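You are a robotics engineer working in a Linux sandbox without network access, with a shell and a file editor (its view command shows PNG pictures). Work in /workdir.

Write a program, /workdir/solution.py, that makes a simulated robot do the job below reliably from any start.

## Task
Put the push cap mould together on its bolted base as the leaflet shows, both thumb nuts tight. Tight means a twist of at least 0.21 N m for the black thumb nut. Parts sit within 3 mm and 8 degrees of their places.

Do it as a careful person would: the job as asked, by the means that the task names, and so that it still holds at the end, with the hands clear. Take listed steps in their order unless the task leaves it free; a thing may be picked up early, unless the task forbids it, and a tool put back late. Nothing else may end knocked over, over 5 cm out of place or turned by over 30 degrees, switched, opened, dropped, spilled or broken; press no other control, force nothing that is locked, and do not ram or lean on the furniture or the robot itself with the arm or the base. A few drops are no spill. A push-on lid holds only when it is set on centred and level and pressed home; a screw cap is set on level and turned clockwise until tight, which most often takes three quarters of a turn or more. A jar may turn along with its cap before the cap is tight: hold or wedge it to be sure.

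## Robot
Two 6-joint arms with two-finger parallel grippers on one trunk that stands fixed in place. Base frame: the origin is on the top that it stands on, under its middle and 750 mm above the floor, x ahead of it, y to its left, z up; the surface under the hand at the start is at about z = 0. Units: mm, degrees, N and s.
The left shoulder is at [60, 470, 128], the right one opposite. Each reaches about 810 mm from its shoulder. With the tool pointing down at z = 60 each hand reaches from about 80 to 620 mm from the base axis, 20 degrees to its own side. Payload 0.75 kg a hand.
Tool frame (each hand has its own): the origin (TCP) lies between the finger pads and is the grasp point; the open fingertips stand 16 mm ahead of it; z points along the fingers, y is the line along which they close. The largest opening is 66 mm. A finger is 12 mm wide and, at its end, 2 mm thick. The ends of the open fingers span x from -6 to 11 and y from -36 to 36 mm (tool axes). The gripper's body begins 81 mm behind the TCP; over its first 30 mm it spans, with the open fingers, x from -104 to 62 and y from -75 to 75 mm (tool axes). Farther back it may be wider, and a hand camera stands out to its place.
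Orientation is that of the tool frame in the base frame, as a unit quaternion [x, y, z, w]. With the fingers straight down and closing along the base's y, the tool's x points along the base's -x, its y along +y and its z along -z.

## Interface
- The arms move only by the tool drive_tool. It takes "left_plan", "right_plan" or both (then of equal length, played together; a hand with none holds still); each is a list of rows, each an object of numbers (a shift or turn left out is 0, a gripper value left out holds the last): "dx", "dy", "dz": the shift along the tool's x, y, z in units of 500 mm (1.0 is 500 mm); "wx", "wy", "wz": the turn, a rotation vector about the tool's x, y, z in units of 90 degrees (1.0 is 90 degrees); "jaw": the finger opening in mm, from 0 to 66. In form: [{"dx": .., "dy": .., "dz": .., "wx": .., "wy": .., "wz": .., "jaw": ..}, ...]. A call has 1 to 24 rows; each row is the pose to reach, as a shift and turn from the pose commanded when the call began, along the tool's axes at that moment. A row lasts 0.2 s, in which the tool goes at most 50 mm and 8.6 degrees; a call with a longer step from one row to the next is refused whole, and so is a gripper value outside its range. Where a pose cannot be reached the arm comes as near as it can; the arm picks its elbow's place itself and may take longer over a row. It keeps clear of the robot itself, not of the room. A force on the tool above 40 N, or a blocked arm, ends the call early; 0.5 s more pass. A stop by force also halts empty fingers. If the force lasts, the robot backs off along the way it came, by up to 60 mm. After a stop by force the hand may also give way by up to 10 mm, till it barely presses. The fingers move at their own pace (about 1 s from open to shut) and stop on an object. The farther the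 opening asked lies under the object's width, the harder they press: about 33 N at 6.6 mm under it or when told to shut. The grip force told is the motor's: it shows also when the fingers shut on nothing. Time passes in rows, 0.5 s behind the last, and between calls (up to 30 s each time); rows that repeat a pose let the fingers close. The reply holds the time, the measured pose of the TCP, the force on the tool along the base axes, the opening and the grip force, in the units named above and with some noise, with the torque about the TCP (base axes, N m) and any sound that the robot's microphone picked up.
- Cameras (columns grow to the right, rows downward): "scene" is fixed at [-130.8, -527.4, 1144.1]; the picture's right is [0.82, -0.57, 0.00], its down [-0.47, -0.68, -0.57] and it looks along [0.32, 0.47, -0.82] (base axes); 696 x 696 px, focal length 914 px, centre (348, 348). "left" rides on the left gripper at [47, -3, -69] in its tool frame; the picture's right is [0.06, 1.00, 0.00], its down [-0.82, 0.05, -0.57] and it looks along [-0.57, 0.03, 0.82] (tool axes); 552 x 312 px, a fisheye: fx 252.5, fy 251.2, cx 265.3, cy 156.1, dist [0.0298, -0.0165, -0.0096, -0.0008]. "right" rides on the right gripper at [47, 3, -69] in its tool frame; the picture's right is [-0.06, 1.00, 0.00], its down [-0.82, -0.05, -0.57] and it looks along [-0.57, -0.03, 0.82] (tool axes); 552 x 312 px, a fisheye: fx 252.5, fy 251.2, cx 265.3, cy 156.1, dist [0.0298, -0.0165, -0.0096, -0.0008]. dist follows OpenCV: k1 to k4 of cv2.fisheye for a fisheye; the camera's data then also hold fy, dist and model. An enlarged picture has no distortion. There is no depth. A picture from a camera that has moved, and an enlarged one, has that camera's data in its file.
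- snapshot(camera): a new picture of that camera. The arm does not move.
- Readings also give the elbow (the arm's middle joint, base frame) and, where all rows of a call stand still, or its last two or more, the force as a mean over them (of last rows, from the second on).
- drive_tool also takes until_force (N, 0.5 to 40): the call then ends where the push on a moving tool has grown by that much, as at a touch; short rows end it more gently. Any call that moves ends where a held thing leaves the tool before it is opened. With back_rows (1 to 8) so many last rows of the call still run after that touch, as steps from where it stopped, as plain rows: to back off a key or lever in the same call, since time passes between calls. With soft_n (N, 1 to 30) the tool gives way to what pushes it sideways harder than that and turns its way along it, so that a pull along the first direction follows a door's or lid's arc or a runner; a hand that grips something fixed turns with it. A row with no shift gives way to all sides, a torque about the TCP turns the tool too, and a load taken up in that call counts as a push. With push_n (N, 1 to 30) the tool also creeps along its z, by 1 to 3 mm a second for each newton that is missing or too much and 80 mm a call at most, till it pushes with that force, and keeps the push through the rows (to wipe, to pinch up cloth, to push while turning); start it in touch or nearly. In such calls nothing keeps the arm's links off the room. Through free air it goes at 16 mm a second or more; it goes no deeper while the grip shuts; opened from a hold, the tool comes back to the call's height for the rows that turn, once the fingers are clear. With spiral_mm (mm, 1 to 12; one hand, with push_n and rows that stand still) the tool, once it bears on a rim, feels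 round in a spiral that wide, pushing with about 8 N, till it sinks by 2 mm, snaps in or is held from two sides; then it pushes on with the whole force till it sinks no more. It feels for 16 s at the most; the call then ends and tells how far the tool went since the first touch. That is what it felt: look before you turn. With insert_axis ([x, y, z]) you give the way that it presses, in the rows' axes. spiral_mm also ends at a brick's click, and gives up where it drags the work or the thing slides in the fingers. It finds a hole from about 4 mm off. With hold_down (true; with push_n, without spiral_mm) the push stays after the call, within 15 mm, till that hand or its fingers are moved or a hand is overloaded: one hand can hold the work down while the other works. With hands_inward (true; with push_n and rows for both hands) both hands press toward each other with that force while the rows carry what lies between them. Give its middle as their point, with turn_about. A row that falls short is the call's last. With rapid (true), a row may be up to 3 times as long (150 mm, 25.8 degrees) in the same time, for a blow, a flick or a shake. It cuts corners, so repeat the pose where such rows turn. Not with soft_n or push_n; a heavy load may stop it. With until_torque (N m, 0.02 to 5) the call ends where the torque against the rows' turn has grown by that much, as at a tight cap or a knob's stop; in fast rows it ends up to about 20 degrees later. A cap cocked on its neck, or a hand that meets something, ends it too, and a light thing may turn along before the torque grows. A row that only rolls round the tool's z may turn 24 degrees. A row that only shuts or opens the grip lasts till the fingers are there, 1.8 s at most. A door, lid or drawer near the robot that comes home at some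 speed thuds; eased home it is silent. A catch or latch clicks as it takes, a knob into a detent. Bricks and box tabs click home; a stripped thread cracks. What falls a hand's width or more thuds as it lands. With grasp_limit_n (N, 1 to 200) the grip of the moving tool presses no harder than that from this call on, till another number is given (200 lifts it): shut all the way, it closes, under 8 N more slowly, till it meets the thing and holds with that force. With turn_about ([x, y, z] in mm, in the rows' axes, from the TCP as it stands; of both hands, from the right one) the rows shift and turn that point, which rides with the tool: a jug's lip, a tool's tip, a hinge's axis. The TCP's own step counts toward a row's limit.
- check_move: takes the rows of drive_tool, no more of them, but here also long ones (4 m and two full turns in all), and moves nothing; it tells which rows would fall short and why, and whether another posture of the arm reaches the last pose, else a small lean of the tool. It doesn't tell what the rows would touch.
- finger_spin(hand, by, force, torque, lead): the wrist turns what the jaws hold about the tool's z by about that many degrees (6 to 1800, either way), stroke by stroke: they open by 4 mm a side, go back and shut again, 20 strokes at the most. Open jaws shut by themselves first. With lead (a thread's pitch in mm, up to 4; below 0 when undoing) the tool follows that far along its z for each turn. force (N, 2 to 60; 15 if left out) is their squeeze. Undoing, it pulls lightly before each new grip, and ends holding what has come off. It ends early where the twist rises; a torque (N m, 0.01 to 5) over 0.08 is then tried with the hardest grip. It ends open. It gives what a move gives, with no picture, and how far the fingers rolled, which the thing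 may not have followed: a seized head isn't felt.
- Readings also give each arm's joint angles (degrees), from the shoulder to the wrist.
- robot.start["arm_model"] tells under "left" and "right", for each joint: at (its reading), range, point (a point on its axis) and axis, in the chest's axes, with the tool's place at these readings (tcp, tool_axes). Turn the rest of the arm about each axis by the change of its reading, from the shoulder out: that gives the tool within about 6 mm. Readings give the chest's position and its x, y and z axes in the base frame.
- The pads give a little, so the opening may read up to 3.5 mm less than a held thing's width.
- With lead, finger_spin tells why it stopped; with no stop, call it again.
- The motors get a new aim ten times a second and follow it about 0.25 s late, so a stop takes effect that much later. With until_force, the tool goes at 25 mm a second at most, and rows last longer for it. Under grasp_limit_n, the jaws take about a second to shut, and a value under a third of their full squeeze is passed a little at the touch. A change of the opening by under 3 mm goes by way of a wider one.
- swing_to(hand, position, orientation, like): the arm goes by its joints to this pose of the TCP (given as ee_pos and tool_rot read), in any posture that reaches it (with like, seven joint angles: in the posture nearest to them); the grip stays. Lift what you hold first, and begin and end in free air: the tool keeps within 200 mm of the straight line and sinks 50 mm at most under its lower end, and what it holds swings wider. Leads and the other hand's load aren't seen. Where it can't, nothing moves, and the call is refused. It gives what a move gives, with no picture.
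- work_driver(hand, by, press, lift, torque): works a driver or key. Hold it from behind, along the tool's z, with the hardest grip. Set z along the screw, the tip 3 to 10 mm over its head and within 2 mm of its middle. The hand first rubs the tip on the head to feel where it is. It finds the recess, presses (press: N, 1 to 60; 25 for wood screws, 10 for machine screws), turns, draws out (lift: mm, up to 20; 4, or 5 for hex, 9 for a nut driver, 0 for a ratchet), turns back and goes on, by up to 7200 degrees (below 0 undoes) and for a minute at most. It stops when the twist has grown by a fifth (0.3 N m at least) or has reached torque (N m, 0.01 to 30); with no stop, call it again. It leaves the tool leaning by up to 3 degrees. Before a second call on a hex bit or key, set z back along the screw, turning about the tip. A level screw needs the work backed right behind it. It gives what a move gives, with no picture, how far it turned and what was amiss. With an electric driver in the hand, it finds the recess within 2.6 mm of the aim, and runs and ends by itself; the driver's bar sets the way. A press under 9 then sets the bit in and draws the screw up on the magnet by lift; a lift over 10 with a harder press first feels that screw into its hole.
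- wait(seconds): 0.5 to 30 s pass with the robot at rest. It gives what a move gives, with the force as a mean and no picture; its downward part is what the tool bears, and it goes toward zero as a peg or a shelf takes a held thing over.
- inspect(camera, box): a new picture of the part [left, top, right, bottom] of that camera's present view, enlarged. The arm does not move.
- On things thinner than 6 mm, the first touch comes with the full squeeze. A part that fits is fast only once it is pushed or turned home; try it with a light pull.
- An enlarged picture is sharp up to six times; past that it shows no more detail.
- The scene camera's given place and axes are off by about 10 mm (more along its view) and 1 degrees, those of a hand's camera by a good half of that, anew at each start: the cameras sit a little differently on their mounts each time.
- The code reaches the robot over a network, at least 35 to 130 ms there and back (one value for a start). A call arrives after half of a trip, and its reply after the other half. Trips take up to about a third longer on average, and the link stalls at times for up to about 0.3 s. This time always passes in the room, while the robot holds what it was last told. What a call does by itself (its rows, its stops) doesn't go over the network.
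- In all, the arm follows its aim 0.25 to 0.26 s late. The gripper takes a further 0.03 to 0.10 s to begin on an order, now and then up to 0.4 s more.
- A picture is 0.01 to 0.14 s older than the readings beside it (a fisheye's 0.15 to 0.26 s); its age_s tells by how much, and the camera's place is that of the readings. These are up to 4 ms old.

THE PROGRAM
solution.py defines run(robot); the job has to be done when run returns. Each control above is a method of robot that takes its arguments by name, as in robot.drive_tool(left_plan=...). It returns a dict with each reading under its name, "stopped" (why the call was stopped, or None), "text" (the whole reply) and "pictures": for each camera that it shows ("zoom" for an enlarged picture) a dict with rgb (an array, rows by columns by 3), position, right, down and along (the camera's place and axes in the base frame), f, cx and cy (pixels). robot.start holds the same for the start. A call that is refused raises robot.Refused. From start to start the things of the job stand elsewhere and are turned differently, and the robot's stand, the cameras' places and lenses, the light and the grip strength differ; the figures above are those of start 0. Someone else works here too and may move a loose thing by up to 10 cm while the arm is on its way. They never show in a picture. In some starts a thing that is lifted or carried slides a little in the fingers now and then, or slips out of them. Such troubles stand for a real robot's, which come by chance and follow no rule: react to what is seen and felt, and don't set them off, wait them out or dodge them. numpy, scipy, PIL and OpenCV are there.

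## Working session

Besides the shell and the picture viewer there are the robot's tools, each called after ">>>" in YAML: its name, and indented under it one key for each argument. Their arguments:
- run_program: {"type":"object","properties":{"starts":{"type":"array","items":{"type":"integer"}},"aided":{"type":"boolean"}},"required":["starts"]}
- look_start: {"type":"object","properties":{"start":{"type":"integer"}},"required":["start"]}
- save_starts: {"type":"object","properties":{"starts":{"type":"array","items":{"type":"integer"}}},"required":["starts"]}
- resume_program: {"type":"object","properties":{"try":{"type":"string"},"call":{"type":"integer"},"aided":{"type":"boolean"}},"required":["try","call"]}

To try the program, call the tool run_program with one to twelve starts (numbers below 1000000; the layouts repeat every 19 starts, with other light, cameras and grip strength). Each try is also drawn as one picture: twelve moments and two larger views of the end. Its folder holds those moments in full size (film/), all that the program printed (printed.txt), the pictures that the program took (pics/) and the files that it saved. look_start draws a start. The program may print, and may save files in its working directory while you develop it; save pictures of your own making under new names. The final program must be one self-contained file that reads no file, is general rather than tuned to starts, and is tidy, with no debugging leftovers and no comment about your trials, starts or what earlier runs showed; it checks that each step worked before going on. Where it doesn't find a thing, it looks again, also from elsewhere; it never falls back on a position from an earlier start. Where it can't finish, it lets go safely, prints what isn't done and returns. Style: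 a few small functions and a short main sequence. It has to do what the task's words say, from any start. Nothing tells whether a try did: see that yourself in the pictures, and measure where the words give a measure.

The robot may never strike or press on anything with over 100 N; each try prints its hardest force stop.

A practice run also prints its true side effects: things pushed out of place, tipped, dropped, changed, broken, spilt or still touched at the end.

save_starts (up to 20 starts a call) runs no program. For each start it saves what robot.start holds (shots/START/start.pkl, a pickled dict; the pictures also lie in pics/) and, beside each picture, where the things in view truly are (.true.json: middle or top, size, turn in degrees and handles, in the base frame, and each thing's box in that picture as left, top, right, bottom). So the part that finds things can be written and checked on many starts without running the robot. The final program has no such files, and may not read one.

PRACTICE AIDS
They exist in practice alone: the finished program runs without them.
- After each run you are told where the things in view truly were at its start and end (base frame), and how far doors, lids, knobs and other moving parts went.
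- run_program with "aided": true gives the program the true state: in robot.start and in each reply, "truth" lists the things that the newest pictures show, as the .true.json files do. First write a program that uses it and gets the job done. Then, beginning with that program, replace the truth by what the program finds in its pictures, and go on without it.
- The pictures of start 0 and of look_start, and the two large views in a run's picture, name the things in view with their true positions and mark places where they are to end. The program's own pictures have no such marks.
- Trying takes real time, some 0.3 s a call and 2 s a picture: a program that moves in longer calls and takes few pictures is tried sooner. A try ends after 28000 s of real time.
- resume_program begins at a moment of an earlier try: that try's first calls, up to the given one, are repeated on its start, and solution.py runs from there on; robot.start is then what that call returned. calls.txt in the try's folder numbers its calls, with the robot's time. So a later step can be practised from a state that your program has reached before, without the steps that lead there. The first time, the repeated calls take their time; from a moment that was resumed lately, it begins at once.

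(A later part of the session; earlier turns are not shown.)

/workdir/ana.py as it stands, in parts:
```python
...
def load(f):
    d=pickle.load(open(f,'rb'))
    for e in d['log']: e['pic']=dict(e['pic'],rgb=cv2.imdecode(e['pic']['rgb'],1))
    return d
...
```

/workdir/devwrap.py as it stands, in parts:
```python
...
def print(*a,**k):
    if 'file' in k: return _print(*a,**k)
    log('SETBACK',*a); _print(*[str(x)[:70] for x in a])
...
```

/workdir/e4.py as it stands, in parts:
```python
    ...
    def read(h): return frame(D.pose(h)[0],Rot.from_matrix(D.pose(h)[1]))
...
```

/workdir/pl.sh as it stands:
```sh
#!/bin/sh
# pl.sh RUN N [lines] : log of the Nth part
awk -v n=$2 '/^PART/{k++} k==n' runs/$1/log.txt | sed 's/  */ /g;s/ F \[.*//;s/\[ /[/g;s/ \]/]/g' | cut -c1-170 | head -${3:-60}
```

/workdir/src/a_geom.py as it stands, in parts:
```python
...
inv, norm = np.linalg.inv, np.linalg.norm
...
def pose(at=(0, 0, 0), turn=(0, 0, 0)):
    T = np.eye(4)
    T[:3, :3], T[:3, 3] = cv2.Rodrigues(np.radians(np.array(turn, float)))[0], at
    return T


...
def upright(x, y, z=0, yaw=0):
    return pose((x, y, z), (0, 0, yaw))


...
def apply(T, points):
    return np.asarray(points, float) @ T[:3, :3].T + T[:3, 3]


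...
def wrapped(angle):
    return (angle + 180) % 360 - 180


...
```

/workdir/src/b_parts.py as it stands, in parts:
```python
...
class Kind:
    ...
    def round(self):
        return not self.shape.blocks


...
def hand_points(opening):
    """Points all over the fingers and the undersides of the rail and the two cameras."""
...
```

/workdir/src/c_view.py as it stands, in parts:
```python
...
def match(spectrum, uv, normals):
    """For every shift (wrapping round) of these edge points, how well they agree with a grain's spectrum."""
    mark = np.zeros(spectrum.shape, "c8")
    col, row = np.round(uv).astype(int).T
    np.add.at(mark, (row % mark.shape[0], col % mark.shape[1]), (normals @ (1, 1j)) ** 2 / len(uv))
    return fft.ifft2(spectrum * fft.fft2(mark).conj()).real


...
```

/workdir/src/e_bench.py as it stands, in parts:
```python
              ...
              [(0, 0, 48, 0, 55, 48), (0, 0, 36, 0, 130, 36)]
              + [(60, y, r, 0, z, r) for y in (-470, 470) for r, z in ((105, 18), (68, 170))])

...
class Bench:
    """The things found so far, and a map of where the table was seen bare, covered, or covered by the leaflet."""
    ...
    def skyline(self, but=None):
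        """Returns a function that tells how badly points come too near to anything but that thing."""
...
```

>>> run_program:
  starts: [0,1]
  aided: true

```text
start 0: the program ran to its end; ended at 132 s after 902 calls; force stops 0; side effects: none; picture: runs/024_start0/film.png
truly, at the start (base frame, mm): black ejector plate middle [232.0, 248.0, 6.0], turned 88.0 degrees; blue retainer plate middle [215.0, 447.0, 5.0], turned -29.0 degrees; silver core plate middle [465.0, 365.0, 8.0], turned 11.0 degrees; gold cavity plate middle [475.0, 76.0, 10.0], turned 108.0 degrees; ejector pin middle [480.0, -150.0, 39.0], turned -90.0 degrees; red buffer middle [202.0, 118.0, 11.0], turned -169.0 degrees; grey spacer middle [383.0, 165.0, 22.0], turned -23.0 degrees; copper core middle [377.0, -30.0, 11.0], turned -19.0 degrees; brass guide bush middle [424.0, -114.0, 13.0], turned -163.0 degrees; ejector pin middle [480.0, -200.0, 39.0], turned -90.0 degrees; red buffer middle [229.0, 363.0, 11.0], turned 156.0 degrees; grey spacer middle [156.0, -82.0, 22.0], turned 69.0 degrees; copper core middle [369.0, -95.0, 11.0], turned 90.0 degrees; brass guide bush middle [484.0, -56.0, 13.0], turned -13.0 degrees; steel sprue bush middle [153.0, -138.0, 16.0], turned -110.0 degrees; black thumb nut middle [188.0, 54.0, 8.0], turned -147.0 degrees
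truly, at the end (base frame, mm): black ejector plate middle [232.0, 248.0, 6.0], turned 88.0 degrees; blue retainer plate middle [215.0, 447.0, 5.0], turned -29.0 degrees; silver core plate middle [465.0, 365.0, 8.0], turned 11.0 degrees; gold cavity plate middle [475.0, 76.0, 10.0], turned 108.0 degrees; ejector pin middle [480.0, -150.0, 39.0], turned -90.0 degrees; red buffer middle [202.0, 118.0, 11.0], turned -169.0 degrees; grey spacer middle [383.0, 165.0, 22.0], turned -23.0 degrees; copper core middle [377.0, -30.0, 11.0], turned -19.0 degrees; brass guide bush middle [424.0, -114.0, 13.0], turned -163.0 degrees; ejector pin middle [480.0, -200.0, 39.0], turned -90.0 degrees; red buffer middle [229.0, 363.0, 11.0], turned 156.0 degrees; grey spacer middle [156.0, -82.0, 22.0], turned 69.0 degrees; copper core middle [369.0, -95.0, 11.0], turned 90.0 degrees; brass guide bush middle [484.0, -56.0, 13.0], turned -13.0 degrees; steel sprue bush middle [153.0, -138.0, 16.0], turned -110.0 degrees; black thumb nut middle [188.0, 54.0, 8.0], turned -147.0 degrees

start 1: the program ran to its end; ended at 101 s after 902 calls; force stops 0; side effects: none; picture: runs/024_start1/film.png
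truly, at the start (base frame, mm): black ejector plate middle [195.0, 80.0, 6.0], turned 60.0 degrees; blue retainer plate middle [218.0, 270.0, 5.0], turned 19.0 degrees; silver core plate middle [453.0, 247.0, 8.0], turned 77.0 degrees; gold cavity plate middle [441.0, 42.0, 10.0], turned 67.0 degrees; ejector pin middle [480.0, -150.0, 39.0], turned -90.0 degrees; red buffer middle [341.0, 369.0, 11.0], turned 155.0 degrees; grey spacer middle [388.0, -86.0, 22.0], turned 25.0 degrees; copper core middle [531.0, -315.0, 11.0], turned -121.0 degrees; brass guide bush middle [67.0, -158.0, 13.0], turned -73.0 degrees; ejector pin middle [480.0, -200.0, 39.0], turned -90.0 degrees; red buffer middle [273.0, 352.0, 11.0], turned -57.0 degrees; grey spacer middle [372.0, -193.0, 22.0], turned 101.0 degrees; copper core middle [196.0, -42.0, 11.0], turned 104.0 degrees; brass guide bush middle [166.0, -155.0, 13.0], turned -47.0 degrees; steel sprue bush middle [582.0, -251.0, 16.0], turned 4.0 degrees; black thumb nut middle [301.0, -236.0, 8.0], turned -133.0 degrees
truly, at the end (base frame, mm): black ejector plate middle [195.0, 80.0, 6.0], turned 60.0 degrees; blue retainer plate middle [218.0, 270.0, 5.0], turned 19.0 degrees; silver core plate middle [453.0, 247.0, 8.0], turned 77.0 degrees; gold cavity plate middle [441.0, 42.0, 10.0], turned 67.0 degrees; red buffer middle [341.0, 369.0, 11.0], turned 155.0 degrees; grey spacer middle [388.0, -86.0, 22.0], turned 25.0 degrees; copper core middle [531.0, -315.0, 11.0], turned -121.0 degrees; brass guide bush middle [67.0, -158.0, 13.0], turned -73.0 degrees; red buffer middle [273.0, 352.0, 11.0], turned -57.0 degrees; grey spacer middle [372.0, -193.0, 22.0], turned 101.0 degrees; copper core middle [196.0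, -42.0, 11.0], turned 104.0 degrees; brass guide bush middle [166.0, -155.0, 13.0], turned -47.0 degrees; steel sprue bush middle [582.0, -251.0, 16.0], turned 4.0 degrees; black thumb nut middle [301.0, -236.0, 8.0], turned -133.0 degrees; black thumb nut middle [247.0, -271.0, 8.0], turned 38.0 degrees; purple plug middle [124.0, -645.0, 7.0], turned 180.0 degrees
```

```bash
cd /workdir && cat > t15.py <<'E'
from tools import *
import re,collections
D=sum((pickle.load(open(f'runs/024_start{s}/chk.pkl','rb')) for s in (0,1)),[])
print(D[0][3].keys())
c=collections.Counter(re.sub(r'-?[\d.]+','N',d[3]['text'])[:330] for d in D)
for k,v in c.most_common(8): print(v,k)
for d in D[:4]: print(d[3])
E
python3 t15.py
```

```text
dict_keys(['stopped', 'text', 'every row is in reach', 'truth'])
1065 every row is in reach
312 left hand would fall short: row N (row N: the arm would meet the robot's body; short by N mm and N degrees; no clear posture reaches the last pose from here; it does with the tool turned by [N, N, N] degrees about the base axes)
282 left hand would fall short: row N (row N: the arm would meet the robot's body; short by N mm and N degrees; no clear posture reaches the last pose from here)
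57 left hand would fall short: row N, N (row N: joint N at its end (N is at the shoulder); short by N mm and N degrees; another posture of the arm reaches the last pose)
23 left hand would fall short: row N, N (row N: joint N at its end (N is at the shoulder); short by N mm and N degrees; no clear posture reaches the last pose from here; it does with the tool turned by [N, N, N] degrees about the base axes)
17 left hand would fall short: row N, N (row N: joint N at its end (N is at the shoulder); short by N mm and N degrees; no clear posture reaches the last pose from here)
17 left hand would fall short: row N, N (row N: the arm would meet the robot's body; short by N mm and N degrees; no clear posture reaches the last pose from here)
15 left hand would fall short: row N (row N: the arm would meet the robot's body; short by N mm and N degrees; another posture of the arm reaches the last pose)
{'stopped': None, 'text': 'every row is in reach', 'every row is in reach': '', 'truth': [{'name': 'black ejector plate', 'centre': [232.0, 248.0, 6.0], 'size': [100.0, 56.0, 12.0], 'yaw': 88.0, 'tilt': 0, 'foot_top_z': [0.0, 12.0]}, {'name': 'blue retainer plate', 'centre': [215.0, 447.0, 5.0], 'size': [100.0, 56.0, 10.0], 'yaw': -29.0, 'tilt': 0, 'foot_top_z': [0.0, 10.0]}, {'name': 'silver core plate', 'centre': [465.0, 365.0, 8.0], 'size': [160.0, 56.0, 16.0], 'yaw': 11.0, 'tilt': 0, 'foot_top_z': [0.0, 16.0]}, {'name': 'gold cavity plate', 'centre': [475.0, 76.0, 10.0], 'size': [160.0, 56.0, 20.0], 'yaw': 108.0, 'tilt': 0, 'foot_top_z': [0.0, 20.0]}, {'name': 'ejector pin', 'centre': [480.0, -150.0, 39.0], 'size': [13.0, 13.0, 69.0], 'yaw': -90.0, 'tilt': 0, 'foot_top_z': [4.0, 73.0]}, {'name': 'red buffer', 'centre': [202.0, 118.0, 11.0], 'size': [20.0, 20.0, 22.0], 'yaw': -169.0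, 'tilt': 0, 'foot_top_z': [0.0, 22.0]}, {'name': 'grey spacer', 'centre': [383.0, 165.0, 22.0], 'size': [25.0, 25.0, 45.0], 'yaw': -23.0, 'tilt': 0, 'foot_top_z': [0.0, 45.0]}, {'name': 'copper core', 'centre': [377.0, -30.0, 11.0], 'size': [30.0, 30.0, 22.0], 'yaw': -19.0, 'tilt': 0, 'foot_top_z': [0.0, 22.0]}, {'name': 'brass guide bush', 'centre': [424.0, -114.0, 13.0], 'size': [24.0, 24.0, 26.0], 'yaw': -163.0, 'tilt': 0, 'foot_top_z': [0.0, 26.0]}, {'name': 'ejector pin', 'centre': [480.0, -200.0, 39.0], 'size': [13.0, 13.0, 69.0], 'yaw': -90.0, 'tilt': 0, 'foot_top_z': [4.0, 73.0]}, {'name': 'red buffer', 'centre': [229.0, 363.0, 11.0], 'size': [20.0, 20.0, 22.0], 'yaw': 156.0, 'tilt': 0, 'foot_top_z': [0.0, 22.0]}, {'name': 'grey spacer', 'centre': [156.0, -82.0, 22.0], 'size': [25.0, 25.0, 45.0], 'yaw': 69.0, 'tilt': 0, 'foot_top_z': [0.0, 45.0]}, {'name': 'copper core', 'centre': [369.0, -95.0, 11.0], 'size': [30.0, 30.0, 22.0], 'yaw': 90.0, 'tilt': 0, 'foot_top_z': [0.0, 22.0]}, {'name': 'brass guide bush', 'centre': [484.0, -56.0, 13.0], 'size': [24.0, 24.0, 26.0], 'yaw': -13.0, 'tilt': 0, 'foot_top_z': [0.0, 26.0]}, {'name': 'steel sprue bush', 'centre': [153.0, -138.0, 16.0], 'size': [22.0, 22.0, 31.0], 'yaw': -110.0, 'tilt': 0, 'foot_top_z': [0.0, 31.0]}, {'name': 'black thumb nut', 'centre': [188.0, 54.0, 8.0], 'size': [28.0, 28.0, 15.0], 'yaw': -147.0, 'tilt': 0, 'foot_top_z': [0.0, 15.0]}]}
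{'stopped': None, 'text': 'left hand would fall short: row 1, 2 (row 1: joint 6 at its end (1 is at the shoulder); short by 85.0 mm and 32.0 degrees; no clear posture reaches the last pose from here; it does with the tool turned by [-7.0, 29.0, 0.0] degrees about the base axes)', 'left hand would fall short': 'row 1, 2 (row 1: joint 6 at its end (1 is at the shoulder); short by 85.0 mm and 32.0 degrees; no clear posture reaches the last pose from here; it does with the tool turned by [-7.0, 29.0, 0.0] degrees about the base axes)', 'truth': [{'name': 'black ejector plate', 'centre': [232.0, 248.0, 6.0], 'size': [100.0, 56.0, 12.0], 'yaw': 88.0, 'tilt': 0, 'foot_top_z': [0.0, 12.0]}, {'name': 'blue retainer plate', 'centre': [215.0, 447.0, 5.0], 'size': [100.0, 56.0, 10.0], 'yaw': -29.0, 'tilt': 0, 'foot_top_z': [0.0, 10.0]}, {'name': 'silver core plate', 'centre': [465.0, 365.0, 8.0], 'size': [160.0, 56.0, 16.0], 'yaw': 11.0, 'tilt': 0, 'foot_top_z': [0.0, 16.0]}, {'name': 'gold cavity plate', 'centre': [475.0, 76.0, 10.0], 'size': [160.0, 56.0, 20.0], 'yaw': 108.0, 'tilt': 0, 'foot_top_z': [0.0, 20.0]}, {'name': 'ejector pin', 'centre': [480.0, -150.0, 39.0], 'size': [13.0, 13.0, 69.0], 'yaw': -90.0, 'tilt': 0, 'foot_top_z': [4.0, 73.0]}, {'name': 'red buffer', 'centre': [202.0, 118.0, 11.0], 'size': [20.0, 20.0, 22.0], 'yaw': -169.0, 'tilt': 0, 'foot_top_z': [0.0, 22.0]}, {'name': 'grey spacer', 'centre': [383.0, 165.0, 22.0], 'size': [25.0, 25.0, 45.0], 'yaw': -23.0, 'tilt': 0, 'foot_top_z': [0.0, 45.0]}, {'name': 'copper core', 'centre': [377.0, -30.0, 11.0], 'size': [30.0, 30.0, 22.0], 'yaw': -19.0, 'tilt': 0, 'foot_top_z': [0.0, 22.0]}, {'name': 'brass guide bush', 'centre': [424.0, -114.0, 13.0], 'size': [24.0, 24.0, 26.0], 'yaw': -163.0, 'tilt': 0, 'foot_top_z':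 [0.0, 26.0]}, {'name': 'ejector pin', 'centre': [480.0, -200.0, 39.0], 'size': [13.0, 13.0, 69.0], 'yaw': -90.0, 'tilt': 0, 'foot_top_z': [4.0, 73.0]}, {'name': 'red buffer', 'centre': [229.0, 363.0, 11.0], 'size': [20.0, 20.0, 22.0], 'yaw': 156.0, 'tilt': 0, 'foot_top_z': [0.0, 22.0]}, {'name': 'grey spacer', 'centre': [156.0, -82.0, 22.0], 'size': [25.0, 25.0, 45.0], 'yaw': 69.0, 'tilt': 0, 'foot_top_z': [0.0, 45.0]}, {'name': 'copper core', 'centre': [369.0, -95.0, 11.0], 'size': [30.0, 30.0, 22.0], 'yaw': 90.0, 'tilt': 0, 'foot_top_z': [0.0, 22.0]}, {'name': 'brass guide bush', 'centre': [484.0, -56.0, 13.0], 'size': [24.0, 24.0, 26.0], 'yaw': -13.0, 'tilt': 0, 'foot_top_z': [0.0, 26.0]}, {'name': 'steel sprue bush', 'centre': [153.0, -138.0, 16.0], 'size': [22.0, 22.0, 31.0], 'yaw': -110.0, 'tilt': 0, 'foot_top_z': [0.0, 31.0]}, {'name': 'black thumb nut', 'centre': [188.0, 54.0, 8.0], 'size': [28.0, 28.0, 15.0], 'yaw': -147.0, 'tilt': 0, 'foot_top_z': [0.0, 15.0]}]}
{'stopped': None, 'text': "left hand would fall short: row 1 (row 1: the arm would meet the robot's body; short by 8.0 mm and 4.0 degrees; another posture of the arm reaches the last pose)", 'left hand would fall short': "row 1 (row 1: the arm would meet the robot's body; short by 8.0 mm and 4.0 degrees; another posture of the arm reaches the last pose)", 'truth': [{'name': 'black ejector plate', 'centre': [232.0, 248.0, 6.0], 'size': [100.0, 56.0, 12.0], 'yaw': 88.0, 'tilt': 0, 'foot_top_z': [0.0, 12.0]}, {'name': 'blue retainer plate', 'centre': [215.0, 447.0, 5.0], 'size': [100.0, 56.0, 10.0], 'yaw': -29.0, 'tilt': 0, 'foot_top_z': [0.0, 10.0]}, {'name': 'silver core plate', 'centre': [465.0, 365.0, 8.0], 'size': [160.0, 56.0, 16.0], 'yaw': 11.0, 'tilt': 0, 'foot_top_z': [0.0, 16.0]}, {'name': 'gold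 cavity plate', 'centre': [475.0, 76.0, 10.0], 'size': [160.0, 56.0, 20.0], 'yaw': 108.0, 'tilt': 0, 'foot_top_z': [0.0, 20.0]}, {'name': 'ejector pin', 'centre': [480.0, -150.0, 39.0], 'size': [13.0, 13.0, 69.0], 'yaw': -90.0, 'tilt': 0, 'foot_top_z': [4.0, 73.0]}, {'name': 'red buffer', 'centre': [202.0, 118.0, 11.0], 'size': [20.0, 20.0, 22.0], 'yaw': -169.0, 'tilt': 0, 'foot_top_z': [0.0, 22.0]}, {'name': 'grey spacer', 'centre': [383.0, 165.0, 22.0], 'size': [25.0, 25.0, 45.0], 'yaw': -23.0, 'tilt': 0, 'foot_top_z': [0.0, 45.0]}, {'name': 'copper core', 'centre': [377.0, -30.0, 11.0], 'size': [30.0, 30.0, 22.0], 'yaw': -19.0, 'tilt': 0, 'foot_top_z': [0.0, 22.0]}, {'name': 'brass guide bush', 'centre': [424.0, -114.0, 13.0], 'size': [24.0, 24.0, 26.0], 'yaw': -163.0, 'tilt': 0, 'foot_top_z': [0.0, 26.0]}, {'name': 'ejector pin', 'centre': [480.0, -200.0, 39.0], 'size': [13.0, 13.0, 69.0], 'yaw': -90.0, 'tilt': 0, 'foot_top_z': [4.0, 73.0]}, {'name': 'red buffer', 'centre': [229.0, 363.0, 11.0], 'size': [20.0, 20.0, 22.0], 'yaw': 156.0, 'tilt': 0, 'foot_top_z': [0.0, 22.0]}, {'name': 'grey spacer', 'centre': [156.0, -82.0, 22.0], 'size': [25.0, 25.0, 45.0], 'yaw': 69.0, 'tilt': 0, 'foot_top_z': [0.0, 45.0]}, {'name': 'copper core', 'centre': [369.0, -95.0, 11.0], 'size': [30.0, 30.0, 22.0], 'yaw': 90.0, 'tilt': 0, 'foot_top_z': [0.0, 22.0]}, {'name': 'brass guide bush', 'centre': [484.0, -56.0, 13.0], 'size': [24.0, 24.0, 26.0], 'yaw': -13.0, 'tilt': 0, 'foot_top_z': [0.0, 26.0]}, {'name': 'steel sprue bush', 'centre': [153.0, -138.0, 16.0], 'size': [22.0, 22.0, 31.0], 'yaw': -110.0, 'tilt': 0, 'foot_top_z': [0.0, 31.0]}, {'name': 'black thumb nut', 'centre': [188.0, 54.0, 8.0], 'size': [28.0, 28.0, 15.0], 'yaw': -147.0, 'tilt': 0, 'foot_top_z': [0.0, 15.0]}]}
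{'stopped': None, 'text': "left hand would fall short: row 2 (row 2: the arm would meet the robot's body; short by 30.0 mm and 0.0 degrees; no clear posture reaches the last pose from here; it does with the tool turned by [-3.0, 30.0, 0.0] degrees about the base axes)", 'left hand would fall short': "row 2 (row 2: the arm would meet the robot's body; short by 30.0 mm and 0.0 degrees; no clear posture reaches the last pose from here; it does with the tool turned by [-3.0, 30.0, 0.0] degrees about the base axes)", 'truth': [{'name': 'black ejector plate', 'centre': [232.0, 248.0, 6.0], 'size': [100.0, 56.0, 12.0], 'yaw': 88.0, 'tilt': 0, 'foot_top_z': [0.0, 12.0]}, {'name': 'blue retainer plate', 'centre': [215.0, 447.0, 5.0], 'size': [100.0, 56.0, 10.0], 'yaw': -29.0, 'tilt': 0, 'foot_top_z': [0.0, 10.0]}, {'name': 'silver core plate', 'centre': [465.0, 365.0, 8.0], 'size': [160.0, 56.0, 16.0], 'yaw': 11.0, 'tilt': 0, 'foot_top_z': [0.0, 16.0]}, {'name': 'gold cavity plate', 'centre': [475.0, 76.0, 10.0], 'size': [160.0, 56.0, 20.0], 'yaw': 108.0, 'tilt': 0, 'foot_top_z': [0.0, 20.0]}, {'name': 'ejector pin', 'centre': [480.0, -150.0, 39.0], 'size': [13.0, 13.0, 69.0], 'yaw': -90.0, 'tilt': 0, 'foot_top_z': [4.0, 73.0]}, {'name': 'red buffer', 'centre': [202.0, 118.0, 11.0], 'size': [20.0, 20.0, 22.0], 'yaw': -169.0, 'tilt': 0, 'foot_top_z': [0.0, 22.0]}, {'name': 'grey spacer', 'centre': [383.0, 165.0, 22.0], 'size': [25.0, 25.0, 45.0], 'yaw': -23.0, 'tilt': 0, 'foot_top_z': [0.0, 45.0]}, {'name': 'copper core', 'centre': [377.0, -30.0, 11.0], 'size': [30.0, 30.0, 22.0], 'yaw': -19.0, 'tilt': 0, 'foot_top_z': [0.0, 22.0]}, {'name': 'brass guide bush', 'centre': [424.0, -114.0, 13.0], 'size': [24.0, 24.0, 26.0], 'yaw': -163.0, 'tilt': 0, 'foot_top_z': [0.0, 26.0]}, {'name':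 'ejector pin', 'centre': [480.0, -200.0, 39.0], 'size': [13.0, 13.0, 69.0], 'yaw': -90.0, 'tilt': 0, 'foot_top_z': [4.0, 73.0]}, {'name': 'red buffer', 'centre': [229.0, 363.0, 11.0], 'size': [20.0, 20.0, 22.0], 'yaw': 156.0, 'tilt': 0, 'foot_top_z': [0.0, 22.0]}, {'name': 'grey spacer', 'centre': [156.0, -82.0, 22.0], 'size': [25.0, 25.0, 45.0], 'yaw': 69.0, 'tilt': 0, 'foot_top_z': [0.0, 45.0]}, {'name': 'copper core', 'centre': [369.0, -95.0, 11.0], 'size': [30.0, 30.0, 22.0], 'yaw': 90.0, 'tilt': 0, 'foot_top_z': [0.0, 22.0]}, {'name': 'brass guide bush', 'centre': [484.0, -56.0, 13.0], 'size': [24.0, 24.0, 26.0], 'yaw': -13.0, 'tilt': 0, 'foot_top_z': [0.0, 26.0]}, {'name': 'steel sprue bush', 'centre': [153.0, -138.0, 16.0], 'size': [22.0, 22.0, 31.0], 'yaw': -110.0, 'tilt': 0, 'foot_top_z': [0.0, 31.0]}, {'name': 'black thumb nut', 'centre': [188.0, 54.0, 8.0], 'size': [28.0, 28.0, 15.0], 'yaw': -147.0, 'tilt': 0, 'foot_top_z': [0.0, 15.0]}]}
```

```bash
cd /workdir && cat > t15.py <<'E'
from tools import *
import re,collections
D=sum((pickle.load(open(f'runs/024_start{s}/chk.pkl','rb')) for s in (0,1)),[])
B=[];F=[]
for way,lean,yaw,t in D:
    m=re.match(r"left hand would fall short: row 2 \(row 2: the arm would meet the robot's body; short by ([\d.]+) mm",t['text'])
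    if m:
        d=way[0][:3,3]-way[1][:3,3]; B.append((pose(d/norm(d)*float(m[1]))@way[1],lean,yaw))
    elif t['text'].startswith('every'): F.append((way[1],lean,yaw))
if __name__=='__main__':
  for name,c in (('shoulder',(60,470)),('boom',(0,0))):
    print(name); L=[]
    for T,lean,yaw in B:
        d=T[:2,3]-c
        if lean==0 and norm(d)<260: b=np.degrees(np.arctan2(d[1],d[0])); L.append((round(wrapped(yaw-b)),round(norm(d)),round(T[2,3]),round(b)))
    print(*sorted(L)[::2])
E
python3 t15.py
```

```text
shoulder
(-162, 157, 23, -37) (-152, 160, 22, -12) (-139, 170, 32, -31) (-135, 167, 30, -74) (-133, 171, 32, -105) (-132, 176, 32, 9) (-127, 183, 30, -44) (-121, 178, 34, -108) (-116, 179, 36, 13) (-113, 178, 22, -11) (-107, 179, 30, -15) (-104, 171, 25, -67) (-99, 181, 29, 31) (-91, 173, 23, -70) (-83, 179, 28, -36) (-77, 171, 24, -88) (-75, 171, 25, -5) (-74, 172, 27, -6) (-73, 172, 32, -5) (-66, 175, 34, -62) (-61, 181, 33, -118) (-52, 181, 27, -29) (-47, 167, 29, -54) (-40, 174, 31, 38) (-32, 159, 23, 9) (-27, 159, 29, -1) (18, 147, 24, 35) (24, 145, 24, -95) (32, 163, 31, -36) (36, 172, 27, 20) (42, 165, 25, -18) (48, 178, 32, -42) (49, 177, 31, 4) (51, 181, 29, -42) (55, 182, 31, -43) (62, 178, 35, -58) (68, 179, 22, -100) (81, 176, 24, 14) (81, 179, 31, 29) (88, 176, 34, -53) (92, 176, 29, -23) (97, 176, 29, -119) (103, 176, 29, 2) (105, 178, 26, -111) (114, 179, 31, -102) (119, 169, 29, -69) (130, 176, 33, -97) (147, 164, 24, -39) (152, 161, 26, -95)
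boom
(-180, 144, 28, 120) (-175, 122, 23, -5) (-159, 99, 25, 52) (-140, 93, 21, 92) (-119, 106, 24, 82) (-109, 109, 25, 7) (-104, 107, 30, 108) (-85, 101, 38, -55) (-83, 106, 27, -27) (7, 85, 21, 17) (15, 82, 23, -44) (41, 90, 31, -49) (69, 105, 35, -1) (95, 108, 24, 65) (110, 106, 29, 82) (144, 111, 26, 125) (164, 116, 25, -1) (168, 114, 39, -43) (170, 125, 37, 66) (179, 120, 26, 10)
```

```bash
cd /workdir && cat > t16.py <<'E'
from t15 import *
import tools
from scipy.optimize import least_squares
# fit: rail box + wrist capsule + cam box vs cylinder
def sd_cyl(P,c,r,h):
    q=np.c_[norm(P[:,:2]-c,axis=1)-r,P[:,2]-h]; return (norm(q.clip(0),axis=1)+q.max(1).clip(None,0)).min()
hp=hand_points(66); small=(hp[:,0]>32)&(hp[:,2]<-56); big=hp[:,0]<-45; rail=(hp[:,2]<-80)&~small&~big; fing=~small&~big&~rail
S=[b for b in B if b[0][1,3]>240]; Bm=[b for b in B if b[0][1,3]<240]
for name,m in (('all',hp[:,0]<1e3),('nosmall',~small),('rail+f',rail|fing),('rail',rail)):
    r=least_squares(lambda x:[sd_cyl(apply(T,hp[m]),(60,470),x[0],x[1])-x[2] for T,_,_ in S],[80,100,20],loss='soft_l1'); print(name,r.x,np.percentile(r.fun,[0,5,25,50,75,95,100]))
def sd_boom(P,x):
    a=np.array([x[3],0,100]); d=np.array([-x[4],0,1]); d/=norm(d); t=((P-a)@d).clip(x[5]); return min(sd_cyl(P,(0,0),x[0],x[1])-10,norm(P-a-np.outer(t,d),axis=1).min()-x[2])
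for name,m in (('all',hp[:,0]<1e3),('nosmall',~small),('rail+f',rail|fing)):
    r=least_squares(lambda x:[sd_boom(apply(T,hp[m]),x) for T,_,_ in Bm],[45,45,30,0,.3,-30],loss='soft_l1'); print(name,r.x,np.percentile(r.fun,[0,5,25,50,75,95,100]))
E
python3 t16.py
```

```text
all [ 317.75  288.22 -206.78] [-13.22  -7.22  -2.65   0.05   3.07   7.    10.96]
nosmall [175.15 134.45 -60.78] [-16.63  -7.1   -3.09   0.03   2.52   6.36   8.49]
rail+f [ 239.29  190.23 -122.63] [-18.91  -6.98  -2.84  -0.     2.41   5.65  50.15]
rail [ 418.99  416.61 -307.15] [-21.75 -12.39  -4.26   0.08   5.89  13.17  46.53]
all [45.41 42.33 15.31  7.93  0.49 -7.45] [-16.46  -7.64  -2.19  -0.12   2.29   6.92  23.11]
nosmall [ 44.77  44.    15.15   9.97   0.57 -14.91] [-13.55  -7.96  -1.78  -0.05   2.27  11.69  41.79]
rail+f [  42.24   50.52    2.19 2085.1   338.47  -39.83] [-6.03 -2.46 -1.12 -0.11  1.62 59.23 79.14]
```

```bash
cd /workdir && python3 - <<'E'
s=open('/workdir/src/e_bench.py').read()
s=s.replace("for r, z in ((105, 18), (68, 170))])","for r, z in ((110, 85), (102, 120), (68, 170))])")
open('/workdir/src/e_bench.py','w').write(s)
E
cat > t16.py <<'E'
from t15 import *
b=Bench(); b.base=upright(900,0); cr=b.skyline(); hp=hand_points(34)
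for name,sel in (('shoulder',lambda T:T[1,3]>240),('boom',lambda T:T[1,3]<240)):
    print(name,'boundary',np.percentile([cr(apply(T,hp)) for T,_,_ in B if sel(T)],[0,2,5,10,25,50,75]),'free',np.percentile([cr(apply(T,hp)) for T,_,_ in F if sel(T)],[50,60,70,80,90,95]))
    print([(T[:3,3].round(),int(l),round(y)) for T,l,y in B if sel(T) and cr(apply(T,hp))<1][:8])
E
python3 t16.py; ls shots/9/pics; python3 - <<'E'
import cv2
im=cv2.imread('/workdir/shots/9/pics/000_scene.png'); cv2.imwrite('/workdir/v/a.jpg',cv2.resize(im[380:620,100:380],None,fx=3,fy=3,interpolation=cv2.INTER_CUBIC))
E
```

```text
shoulder boundary [ 0.    0.    0.    0.    0.65 19.66 22.42] free [ 0.    0.    0.54 20.58 22.5  22.5 ]
[(array([224., 521.,  41.]), 28, 91), (array([201., 551.,  28.]), -36, 273), (array([ 23., 325.,  33.]), -36, 134), (array([ 90., 311.,  36.]), -28, 35), (array([209., 561.,  31.]), -20, 278), (array([185., 574.,  35.]), -28, 282), (array([187., 553.,  30.]), 36, 349), (array([207., 536.,  25.]), 28, 75)]
boom boundary [ 0.    0.    0.39  2.5  22.5  22.5  22.5 ] free [ 0.    0.    0.    1.72 22.5  22.5 ]
[(array([81., 54., 31.]), -36, 144), (array([94., -3., 28.]), 20, 51), (array([72., 67., 26.]), -28, 288), (array([91., 20., 30.]), 12, 61), (array([15., 87., 27.]), 20, 124), (array([99., -7., 27.]), 20, 58), (array([ 103., -109.,   40.]), -28, 336), (array([62., 78., 24.]), -28, 300)]
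000_left.json
000_left.png
000_left.true.json
000_right.json
000_right.png
000_right.true.json
000_scene.json
000_scene.png
000_scene.true.json
```

View /workdir/v/a.jpg

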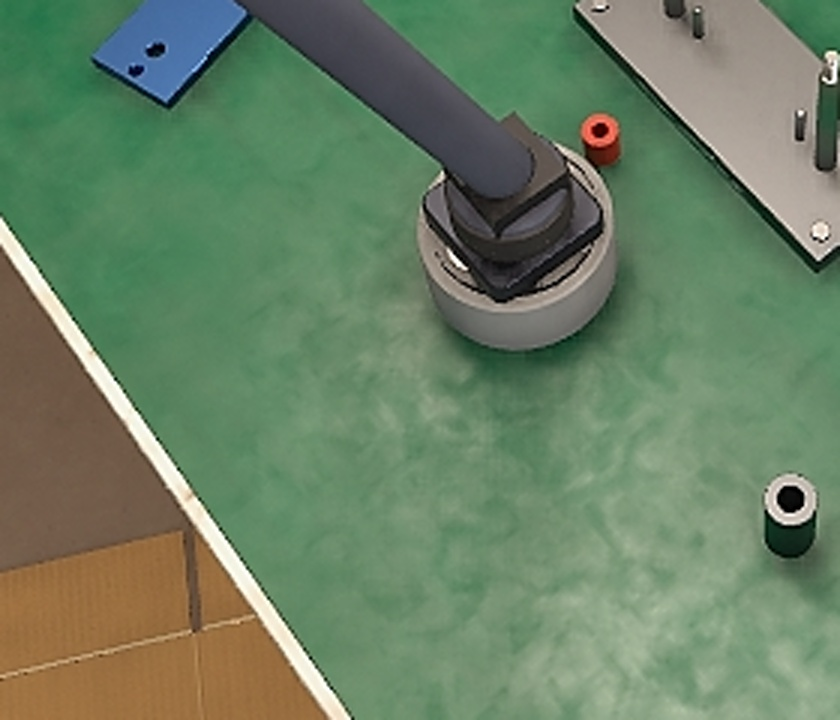

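```bash
cd /workdir && ./pl.sh 023_start0 4 30 | grep -v File; echo; ./pl.sh 023_start18 16 200 | grep -v " p45\|fit " | tail -62 | cut -c1-110 | head -58
```

```text
PART blue retainer plate 0 call 122 real 174 cpu 14 [0.32 0.48 0.25 0.04 0.03 0.23] [0.33 0.65 0.33 0.02 0.03 0.22]
PLAN blue retainer plate [215. 447. 0.] left c0.5 lean-0 None
 #123 t205 r p45 [307.3 -447.4 270.4] err [-1.8 0.8 0.4 0.2 -0.4 -0.2]
 #124 t208 l p45 [225.2 441.1 86.7] err [-0.3 -0.1 -0.3 0.1 0.4 0.]
 #125 look f543 | blue retaine [215.0, 447.0, 5.0] y-29.0 t0
 fit 0.72 [210.6 449.2 -0.7] d [-0.78 0.52 0.1 -0.06 -0.22 0.64]
 #126 t210 l p15 [221.9 443.5 31.6] err [0.8 -0. 0.2 0. 0.2 -0.3]
 #127 t212 l p8 [221. 443.2 19.8] err [-0.1 -0.3 0.6 -0.2 0. 0.1]
 #128 t213 l p7 [222. 444.4 17.9] err [0.8 0.9 0.4 0.4 -0.3 0.7]
 crept [0.81 0.85 0.73] [0.27 -0.01 0.87]
 #129 jaws 0 -> 55.1 33.0 [221.5 444.2 17.5]
 #130 t216 l p12 [206.4 449.3 25.4] err [-4. 0.5 -3.7 -0. 0.3 -0.3]
 #131 t220 l p45 [176. 86.8 141.9] err [-0.6 1.1 4. -0.2 -0. -0.1]
 #132 look f455 | blue retaine [180.0, 81.0, 137.0] y-92.0 t49
SETBACK the blue retainer plate does not lie in the fingers as it should
 #133 t225 l p45 [120.7 76.7 72.] err [0.7 -3.2 2.1 -0.3 0.1 -0.3]
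 #134 look f455 | blue retaine [125.0, 72.0, 67.0] y-84.0 t50
Traceback (most recent call last):

 #641 roll 1.0 -> 0.27 [302.3 -109.5 127.7] 27.1 20.4
 #642 roll 1.5 -> 0.20 [302.5 -109.3 127.7] 27.1 20.2
 #643 roll 2.0 -> 0.23 [302.7 -109.3 127.8] 27.1 19.9
 #644 roll 3.0 -> 0.18 [302.4 -109.8 127.9] 27.1 19.9
 #645 roll -152.4 -> -0.12 [302.6 -110.9 128.3] 27.0 19.7
 #646 drive_tool TEXT stopped in row 4 (right hand): the held thing left the tool; the commanded pose is now t
 #646 roll 279.1 -> inf [310.6 -118.9 128.4] 21.8 0.6
 #647 jaws 38 -> 37.9 0.0 [310.7 -118.8 128.4]
 #648 t1055 r p15 [301. -111. 125.8] err [-0.3 -0.5 -1.2 -0.2 -0.1 0.5]
 #649 roll 75.6 -> 0.16 [301.2 -111.2 125.4] 27.2 19.9
 #650 roll 1.2 -> 0.31 [301.3 -111.1 125.3] 27.3 20.5
 #651 roll 0.7 -> 0.34 [301.2 -111.1 125.4] 27.3 20.3
 #652 roll 0.7 -> 0.33 [301.2 -111.2 125.4] 27.3 19.8
 #653 roll 0.7 -> 0.35 [301.2 -111.2 125.4] 27.3 19.8
 #654 roll 0.7 -> 0.29 [301.1 -111.3 125.4] 27.3 20.1
 #655 roll 1.0 -> 0.29 [301.1 -111.4 125.4] 27.3 19.9
 #656 roll 1.0 -> 0.24 [301.1 -111.3 125.5] 27.3 19.5
 #657 roll 1.5 -> 0.28 [301. -111.4 125.5] 27.3 20.2
 #658 roll 2.0 -> 0.18 [301.2 -111.2 125.5] 27.3 20.6
 #659 roll 3.0 -> 0.23 [301. -111.4 125.5] 26.9 20.0
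 #660 roll -152.0 -> -0.14 [300.9 -111.3 125.7] 27.1 19.4
 #661 drive_tool TEXT stopped in row 7 (right hand): the held thing left the tool; the commanded pose is now t
 #661 roll 279.2 -> inf [297.7 -126.4 125.6] 21.7 0.3
 #662 jaws 38 -> 37.6 0.1 [297.8 -126.2 125.6]
 #663 t1075 r p15 [302.8 -110.3 124.2] err [1.5 0.1 -2.8 -0.2 0.2 0.4]
 #664 t1076 r p15 [301.6 -110.9 128.5] err [0.3 -0.4 1.5 0.1 -0. -0.]
 #665 roll 10.1 -> 0.19 [301.4 -111.1 129.6] 26.9 20.2
 #666 roll 1.2 -> 0.27 [301.3 -111.2 129.6] 26.9 20.0
 #667 roll 0.7 -> 0.37 [301.3 -111.2 129.6] 26.9 19.4
 #668 roll 0.7 -> 0.34 [301.3 -111.2 129.6] 27.3 20.4
 #669 roll 0.7 -> 0.36 [301.3 -111.3 129.6] 27.3 20.2
 #670 roll 0.7 -> 0.32 [301.3 -111.3 129.7] 27.3 19.7
 #671 roll 1.0 -> 0.31 [301.2 -111.3 129.7] 27.3 20.0
 #672 roll 1.0 -> 0.32 [301.2 -111.4 129.7] 27.3 19.8
 #673 roll 1.5 -> 0.28 [301.1 -111.4 129.7] 27.3 20.7
 #674 roll 2.0 -> 0.28 [301.1 -111.5 129.7] 27.3 19.9
 #675 roll 3.0 -> 0.27 [300.9 -111.6 129.7] 27.1 19.5
 #676 roll -151.9 -> -0.17 [300.4 -111.6 129.7] 27.1 19.5
 #677 drive_tool TEXT stopped in row 5 (right hand): the torque grew by the amount asked; the commanded pose i
 #677 roll 278.6 -> inf [296.8 -101.6 130.3] 26.0 17.6
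 #678 jaws 38 -> 38.4 0.0 [297.3 -102.8 130.2]
 #679 t1095 r p15 [302. -113. 124.2] err [0.7 -2.6 -2.8 -0.5 0.2 0.3]
 #680 t1096 r p15 [300.5 -110.2 126.5] err [-0.8 0.3 -0.5 -0.2 0.1 -0.2]
 #681 roll 52.7 -> 0.07 [301.7 -110.4 126.8] 26.6 19.5
 #682 roll 1.2 -> 0.36 [301.7 -110.4 126.8] 27.1 20.1
 #683 roll 0.7 -> 0.32 [301.7 -110.5 126.9] 27.1 19.9
 #684 roll 0.7 -> 0.35 [301.7 -110.5 126.9] 27.1 19.9
 #685 roll 0.7 -> 0.38 [301.7 -110.5 126.9] 27.2 19.8
 #686 roll 0.7 -> 0.31 [301.7 -110.5 126.9] 27.2 20.6
 #687 roll 1.0 -> 0.33 [301.9 -110.4 126.9] 27.2 20.3
 #688 roll 1.0 -> 0.28 [301.9 -110.4 127.] 27.2 19.7
 #689 roll 1.5 -> 0.29 [301.8 -110.5 127.] 27.2 20.8
 #690 roll 2.0 -> 0.23 [302.1 -110.2 127.] 27.2 19.8
 #691 roll 3.0 -> 0.24 [302. -110.5 127.1] 27.4 20.2
 #692 roll -152.2 -> -0.08 [302.2 -110.8 127.5] 27.0 19.3
 #693 drive_tool TEXT stopped in row 6 (right hand): the torque grew by the amount asked; the commanded pose i
 #693 roll 279.1 -> inf [311.3 -128.6 127.9] 26.3 1.3
 #694 jaws 38 -> 38.0 0.0 [311.4 -128.5 128.]
```

```bash
cd /workdir && ./pl.sh 023_start2 16 200 | grep -B22 -m1 "SETBACK" | cut -c1-210; grep -B6 -A3 -m1 "SETBACK" runs/023_start18/log.txt | cut -c1-220
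```

```text
 #631 roll 279.0 -> inf [320.5 -11.9 124.4] 23.8 5.9
 #632 jaws 38 -> 37.9 0.1 [319.6 -11.3 124.2]
 #633 t1002 l p15 [301.9 -12.6 127.] err [-3.3 -0.3 0. 0.2 0.2 0.]
 #634 t1004 l p15 [305.5 -11.4 129.6] err [0.3 0.8 2.6 -0.2 0.1 0.3]
 #635 roll 63.9 -> 0.15 [305.1 -12.9 130.] 26.6 20.6
 #636 roll 1.2 -> 0.43 [305.1 -12.8 130.] 26.6 21.0
 #637 roll 0.7 -> 0.43 [305. -12.6 130.] 26.7 20.9
 #638 roll 0.7 -> 0.39 [305. -12.6 130.] 26.7 21.4
 #639 roll 0.7 -> 0.34 [305. -12.6 130.] 26.7 20.9
 #640 roll 0.7 -> 0.41 [305. -12.5 130.] 26.7 21.3
 #641 roll 1.0 -> 0.35 [304.9 -12.4 130.] 26.8 20.8
 #642 roll 1.0 -> 0.34 [305. -12.5 130.] 26.8 21.0
 #643 roll 1.5 -> 0.29 [305.1 -12.8 130.] 26.9 21.0
 #644 roll 2.0 -> 0.33 [305. -12.5 130.] 27.1 21.3
 #645 roll 3.0 -> 0.28 [305. -12.7 130.] 27.1 21.0
 #646 roll -151.9 -> -0.26 [304.9 -12.8 130.8] 27.2 16.7
 #647 drive_tool TEXT stopped in row 7 (left hand): the torque grew by the amount asked; the commanded pose is now the measured one
 #647 roll 278.5 -> inf [285. -9.5 130.4] 22.1 1.5
 #648 jaws 38 -> 38.1 0.0 [280.9 -12.8 130.3]
 #649 t1022 l p15 [281.1 -13.6 130.2] err [-24.1 -1.3 3.2 1.6 2. -0.8]
 #650 t1024 l p15 [281.2 -13.3 130.4] err [-24. -1. 3.4 1.3 1.8 -1.2]
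 #651 drive_tool TEXT stops so far: 1, the hardest at 58 N stopped in row 3 (left hand): the force on the tool passed its limit at 58 N (the readings are from after the s
SETBACK stopped in row 3 (left hand): the force on the tool passed its limit at 58 N (the readings are from after the stop); the commanded pose is now the measured one
    fit 0.60 [ 403.1 -223.2   -0.2] d [ 0.76 -0.74 -0.07  0.12 -0.4   0.  ]
  #246 t408 r p15 [ 406.3 -221.8   66.2] err [ 0.9  0.  -0.6 -0.3  0.3 -0.1] F [2.6, 0.9, 3.7] o 38.6
  #247 t410 r p8 [ 405.5 -221.6   43. ] err [ 0.1  0.2 -0.8  0.2 -0.1 -0.1] F [1.5, 1.1, 3.2] o 38.6
  crept [0.1  0.24 1.15] [ 0.23 -0.08 -0.13]
  #248 jaws 0 -> 24.0 19.6 [ 405.2 -221.5   42.8]
  #249 drive_tool TEXT stopped in row 6 (right hand): the held thing left the tool; the commanded pose is now the measured one
SETBACK stopped in row 6 (right hand): the held thing left the tool; the commanded pose is now the measured one
  #250 jaws 30 -> 29.7 0.0 [ 403.4 -223.5   71.3]
  #251 t418 r p45 [ 308.  -448.   269.5] err [-1.1  0.2 -0.5 -0.1 -0.1  0.1] F [2.5, 2.1, 1.6] o 29.7
  #252 snapshot TEXT taken
```

```bash
cd /workdir && for s in 18 2 1; do echo == $s; ./pl.sh 023_start$s 16 200 | grep -E "roll|TEXT|p15" | sed 's/drive_tool TEXT stopped in//;s/; the comm.*//;s/ err.*//' | awk '/roll/{k=1} k' | head -38 | cut -c1-75 | paste - - ; done; grep -h -i "nut\|twist\|turn" runs/023_start{18,2,1}/printed.txt | head; ls runs/023_start18
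```

```text
== 18
 #535 roll 139.8 -> 0.20 [301.6 -111.3 128.1] 26.3 19.8	 #536 roll -279.2 -> -0.18 [303. -110.3 126.7] 26.5 18.6
 #537 roll 279.0 -> 0.13 [301.2 -109.9 125.3] 26.4 18.7	 #538 roll -279.4 -> -0.17 [303. -110.5 125.3] 26.4 19.7
 #539 roll 279.3 -> 0.12 [301.4 -110. 124.5] 26.4 19.7	 #540 roll -278.9 -> -0.14 [302.8 -110.5 124.5] 26.4 19.5
 #541 roll 278.6 -> 0.15 [301.3 -110. 124.] 26.4 19.0	 #542 roll -278.7 -> -0.15 [301.4 -110.8 124.2] 26.9 19.5
 #543 roll 279.1 -> 0.15 [301.6 -110.9 124.] 26.3 18.4	 #544 roll -278.9 -> -0.08 [302.9 -110.4 124.2] 26.2 19.2
 #545 roll 278.7 -> 0.13 [301.2 -110. 123.6] 26.2 18.7	 #546 roll -278.7 -> 0.11 [301.4 -110.7 124.] 27.1 19.8
 #547 roll 278.9 -> 0.13 [301.7 -110.9 123.8] 26.7 18.5	 #548 roll -279.1 -> 0.11 [302.6 -110.6 123.7] 26.7 19.2
 #549 roll 279.2 -> 0.13 [301.3 -109.6 123.3] 26.4 18.1	 #550 roll -279.1 -> -0.13 [302.1 -110.7 123.6] 27.0 19.6
 #551  row 11 (right hand): the torque grew by the amount asked	 #551 roll 279.1 -> inf [293.2 -109.5 123.6] 25.1 11.9
 #553 t932 r p15 [303.2 -111.1 125.8]	 #554 t934 r p15 [300.8 -111.6 127.3]
 #555 roll -70.1 -> -0.11 [301.3 -111.3 128.5] 27.1 20.1	 #556 roll 1.2 -> 0.17 [301.2 -111.3 128.6] 27.1 20.0
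 #557 roll 0.7 -> 0.16 [301.2 -111.4 128.6] 27.1 20.2	 #558 roll 0.7 -> 0.09 [301. -111.6 128.7] 26.6 20.2
 #559 roll 0.7 -> 0.09 [301. -111.6 128.7] 26.5 19.9	 #560 roll 0.7 -> 0.15 [300.9 -111.6 128.7] 26.3 20.4
 #561 roll 1.0 -> 0.19 [301. -111.5 128.7] 26.3 20.0	 #562 roll 1.0 -> 0.19 [301. -111.5 128.8] 26.2 20.3
 #563 roll 1.5 -> 0.22 [301.1 -111.5 128.9] 26.2 20.6	 #564 roll 2.0 -> 0.27 [301.2 -111.4 128.9] 26.2 20.2
 #565 roll 3.0 -> 0.34 [301.3 -111.3 129.] 26.2 19.7	 #566 roll -151.8 -> -0.08 [302. -111. 129.3] 26.2 19.6
 #567  row 4 (right hand): the held thing left the tool	 #567 roll 278.6 -> inf [311.8 -118.9 129.7] 21.9 0.0
 #569 t952 r p15 [300.6 -110.3 125.7]	 #570 roll 83.4 -> 0.13 [301.3 -111.2 123.5] 27.3 19.9
 #571 roll 1.2 -> 0.19 [301.2 -111.4 123.5] 27.0 19.8	 #572 roll 0.7 -> 0.23 [301.1 -111.4 123.5] 27.0 19.9
== 2
 #514 roll 186.5 -> 0.15 [303.4 -12.2 126.9] 26.3 20.6	 #515 roll -279.4 -> -0.13 [305.3 -12.8 121.7] 25.3 10.0
 #516 roll 278.7 -> 0.13 [305.2 -12.7 120.] 24.8 8.2	 #518 t812 l p15 [306.1 -10.7 126.6]
 #519 t813 l p15 [304.1 -11.1 127.]	 #520 t814 l p15 [306.8 -14.1 127.4]
 #521 roll -278.3 -> -0.19 [304.6 -13.1 128.1] 26.7 12.5	 #522 roll 279.7 -> 0.12 [305.7 -12.7 127.8] 26.8 12.1
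 #523 roll -278.7 -> -0.15 [304.6 -14.4 129.6] 26.8 12.5	 #524 roll 279.2 -> 0.16 [306.7 -13.1 129.5] 26.8 13.1
 #526 t833 l p15 [305.5 -10.6 128.6]	 #527 t835 l p15 [305. -13.4 123.8]
 #528 t836 l p15 [304.7 -11.4 127.9]	 #529 roll -278.6 -> -0.17 [305. -11.8 130.] 27.2 15.0
 #530 roll 279.2 -> 0.13 [303.5 -12. 129.8] 26.5 12.1	 #532 t847 l p15 [305.7 -12. 126.4]
 #533 roll -279.0 -> -0.12 [304.5 -14.8 124.2] 26.6 12.0	 #534 roll 279.9 -> 0.14 [306.3 -13.1 123.1] 26.5 13.0
 #535 roll -278.7 -> -0.15 [304.7 -14.4 123.8] 26.5 12.5	 #536 roll 278.6 -> 0.17 [306. -12.7 122.9] 26.5 12.5
 #537 roll -278.7 -> -0.17 [304.9 -13.9 121.7] 26.5 12.1	 #538 roll 278.9 -> 0.15 [305.7 -12.8 120.8] 26.5 12.0
 #540 t876 l p15 [305.9 -13.1 121.1]	 #541 t877 l p15 [304.2 -11.4 133.1]
 #542 t878 l p15 [304.9 -13.5 126.7]	 #543 roll -278.6 -> -0.16 [304.5 -14.2 126.2] 26.8 12.3
 #544 roll 279.8 -> 0.34 [308.2 -13.4 125.7] 26.8 12.0	 #546 t890 l p15 [306.6 -10.7 125.4]
 #547 t891 l p15 [303.5 -14.3 130.3]	 #548 t892 l p15 [304.8 -11.3 125.]
 #549 roll -278.6 -> -0.15 [305.4 -10.6 124.4] 26.3 11.9	 #550  row 6 (left hand): the torque grew by the amount asked
 #550 roll 279.3 -> inf [321.9 -16.1 125.8] 22.0 2.9	 #552 t902 l p15 [301.2 -9.4 123.3]
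 #553 t903 l p15 [307.1 -14.3 132.3]	 #554 t904 l p15 [303.6 -11. 124.2]
 #555 roll 49.1 -> 0.17 [303.9 -10.1 122.4] 26.8 21.5	 #556 roll 1.2 -> 0.25 [303.9 -9.8 122.4] 26.7 21.1
== 1
 #543 roll 136.0 -> 0.18 [305. -19.1 127.1] 26.8 33.2	 #544 roll -280.1 -> 0.06 [305.6 -17.1 126.2] 26.7 26.0
 #545 roll 279.7 -> 0.14 [304.3 -16.7 125.2] 26.7 23.9	 #546 roll -279.1 -> -0.11 [305.2 -17.2 124.6] 26.7 20.1
 #547 roll 278.9 -> 0.13 [304.3 -17.2 123.8] 26.7 19.6	 #548 roll -279.1 -> -0.19 [304.7 -17.4 123.2] 26.7 24.5
 #549 roll 279.2 -> 0.12 [304.2 -16.6 123.1] 26.7 19.9	 #550 roll -278.8 -> -0.15 [305.1 -17. 123.1] 26.4 24.8
 #551 roll 278.9 -> 0.13 [304.4 -16.9 122.4] 26.2 20.6	 #553 t919 r p15 [304.6 -17.4 124.3]
 #554 roll -279.1 -> -0.11 [303.6 -18.1 126.3] 26.5 28.9	 #555 roll 279.9 -> 0.13 [304.3 -18.6 125.6] 26.5 28.6
 #556 roll -278.7 -> -0.17 [302.7 -18.4 125.4] 27.1 28.6	 #557 roll 279.0 -> 0.13 [304.7 -19.7 124.8] 27.1 28.4
 #558 roll -278.9 -> -0.10 [302.6 -18.5 125.6] 26.4 24.8	 #559 roll 278.5 -> 0.14 [304.5 -18.8 124.9] 26.1 24.5
 #560 roll -278.6 -> -0.16 [303. -18. 125.5] 26.1 24.8	 #561  row 10 (right hand): the torque grew by the amount asked
 #561 roll 278.8 -> inf [295.2 -18.3 125.4] 23.7 9.5	 #563 t953 r p15 [305. -18.3 125.9]
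 #564 roll -59.3 -> -0.15 [304.5 -17.2 125.7] 26.2 32.9	 #565 roll 1.2 -> 0.20 [304.5 -17.1 125.8] 26.2 32.9
 #566 roll 0.7 -> 0.27 [304.4 -17.2 125.8] 26.2 32.7	 #567 roll 0.7 -> 0.30 [304.5 -17.1 125.8] 26.2 33.0
 #568 roll 0.7 -> 0.37 [304.6 -17. 125.7] 26.1 33.1	 #569 roll 0.7 -> 0.39 [304.6 -17. 125.8] 26.1 32.6
 #570 roll 1.0 -> 0.48 [304.6 -17. 125.7] 26.2 33.4	 #571 roll 1.0 -> 0.52 [304.7 -17. 125.7] 26.2 32.6
 #572 roll 1.5 -> 0.56 [304.6 -17.2 125.7] 26.2 33.2	 #575 t966 r p15 [305.1 -17.3 166.6]
the thumb nut does not get tight
calls.txt
ck
film
film.png
log.pkl
log.txt
pics
printed.txt
solution.py
```

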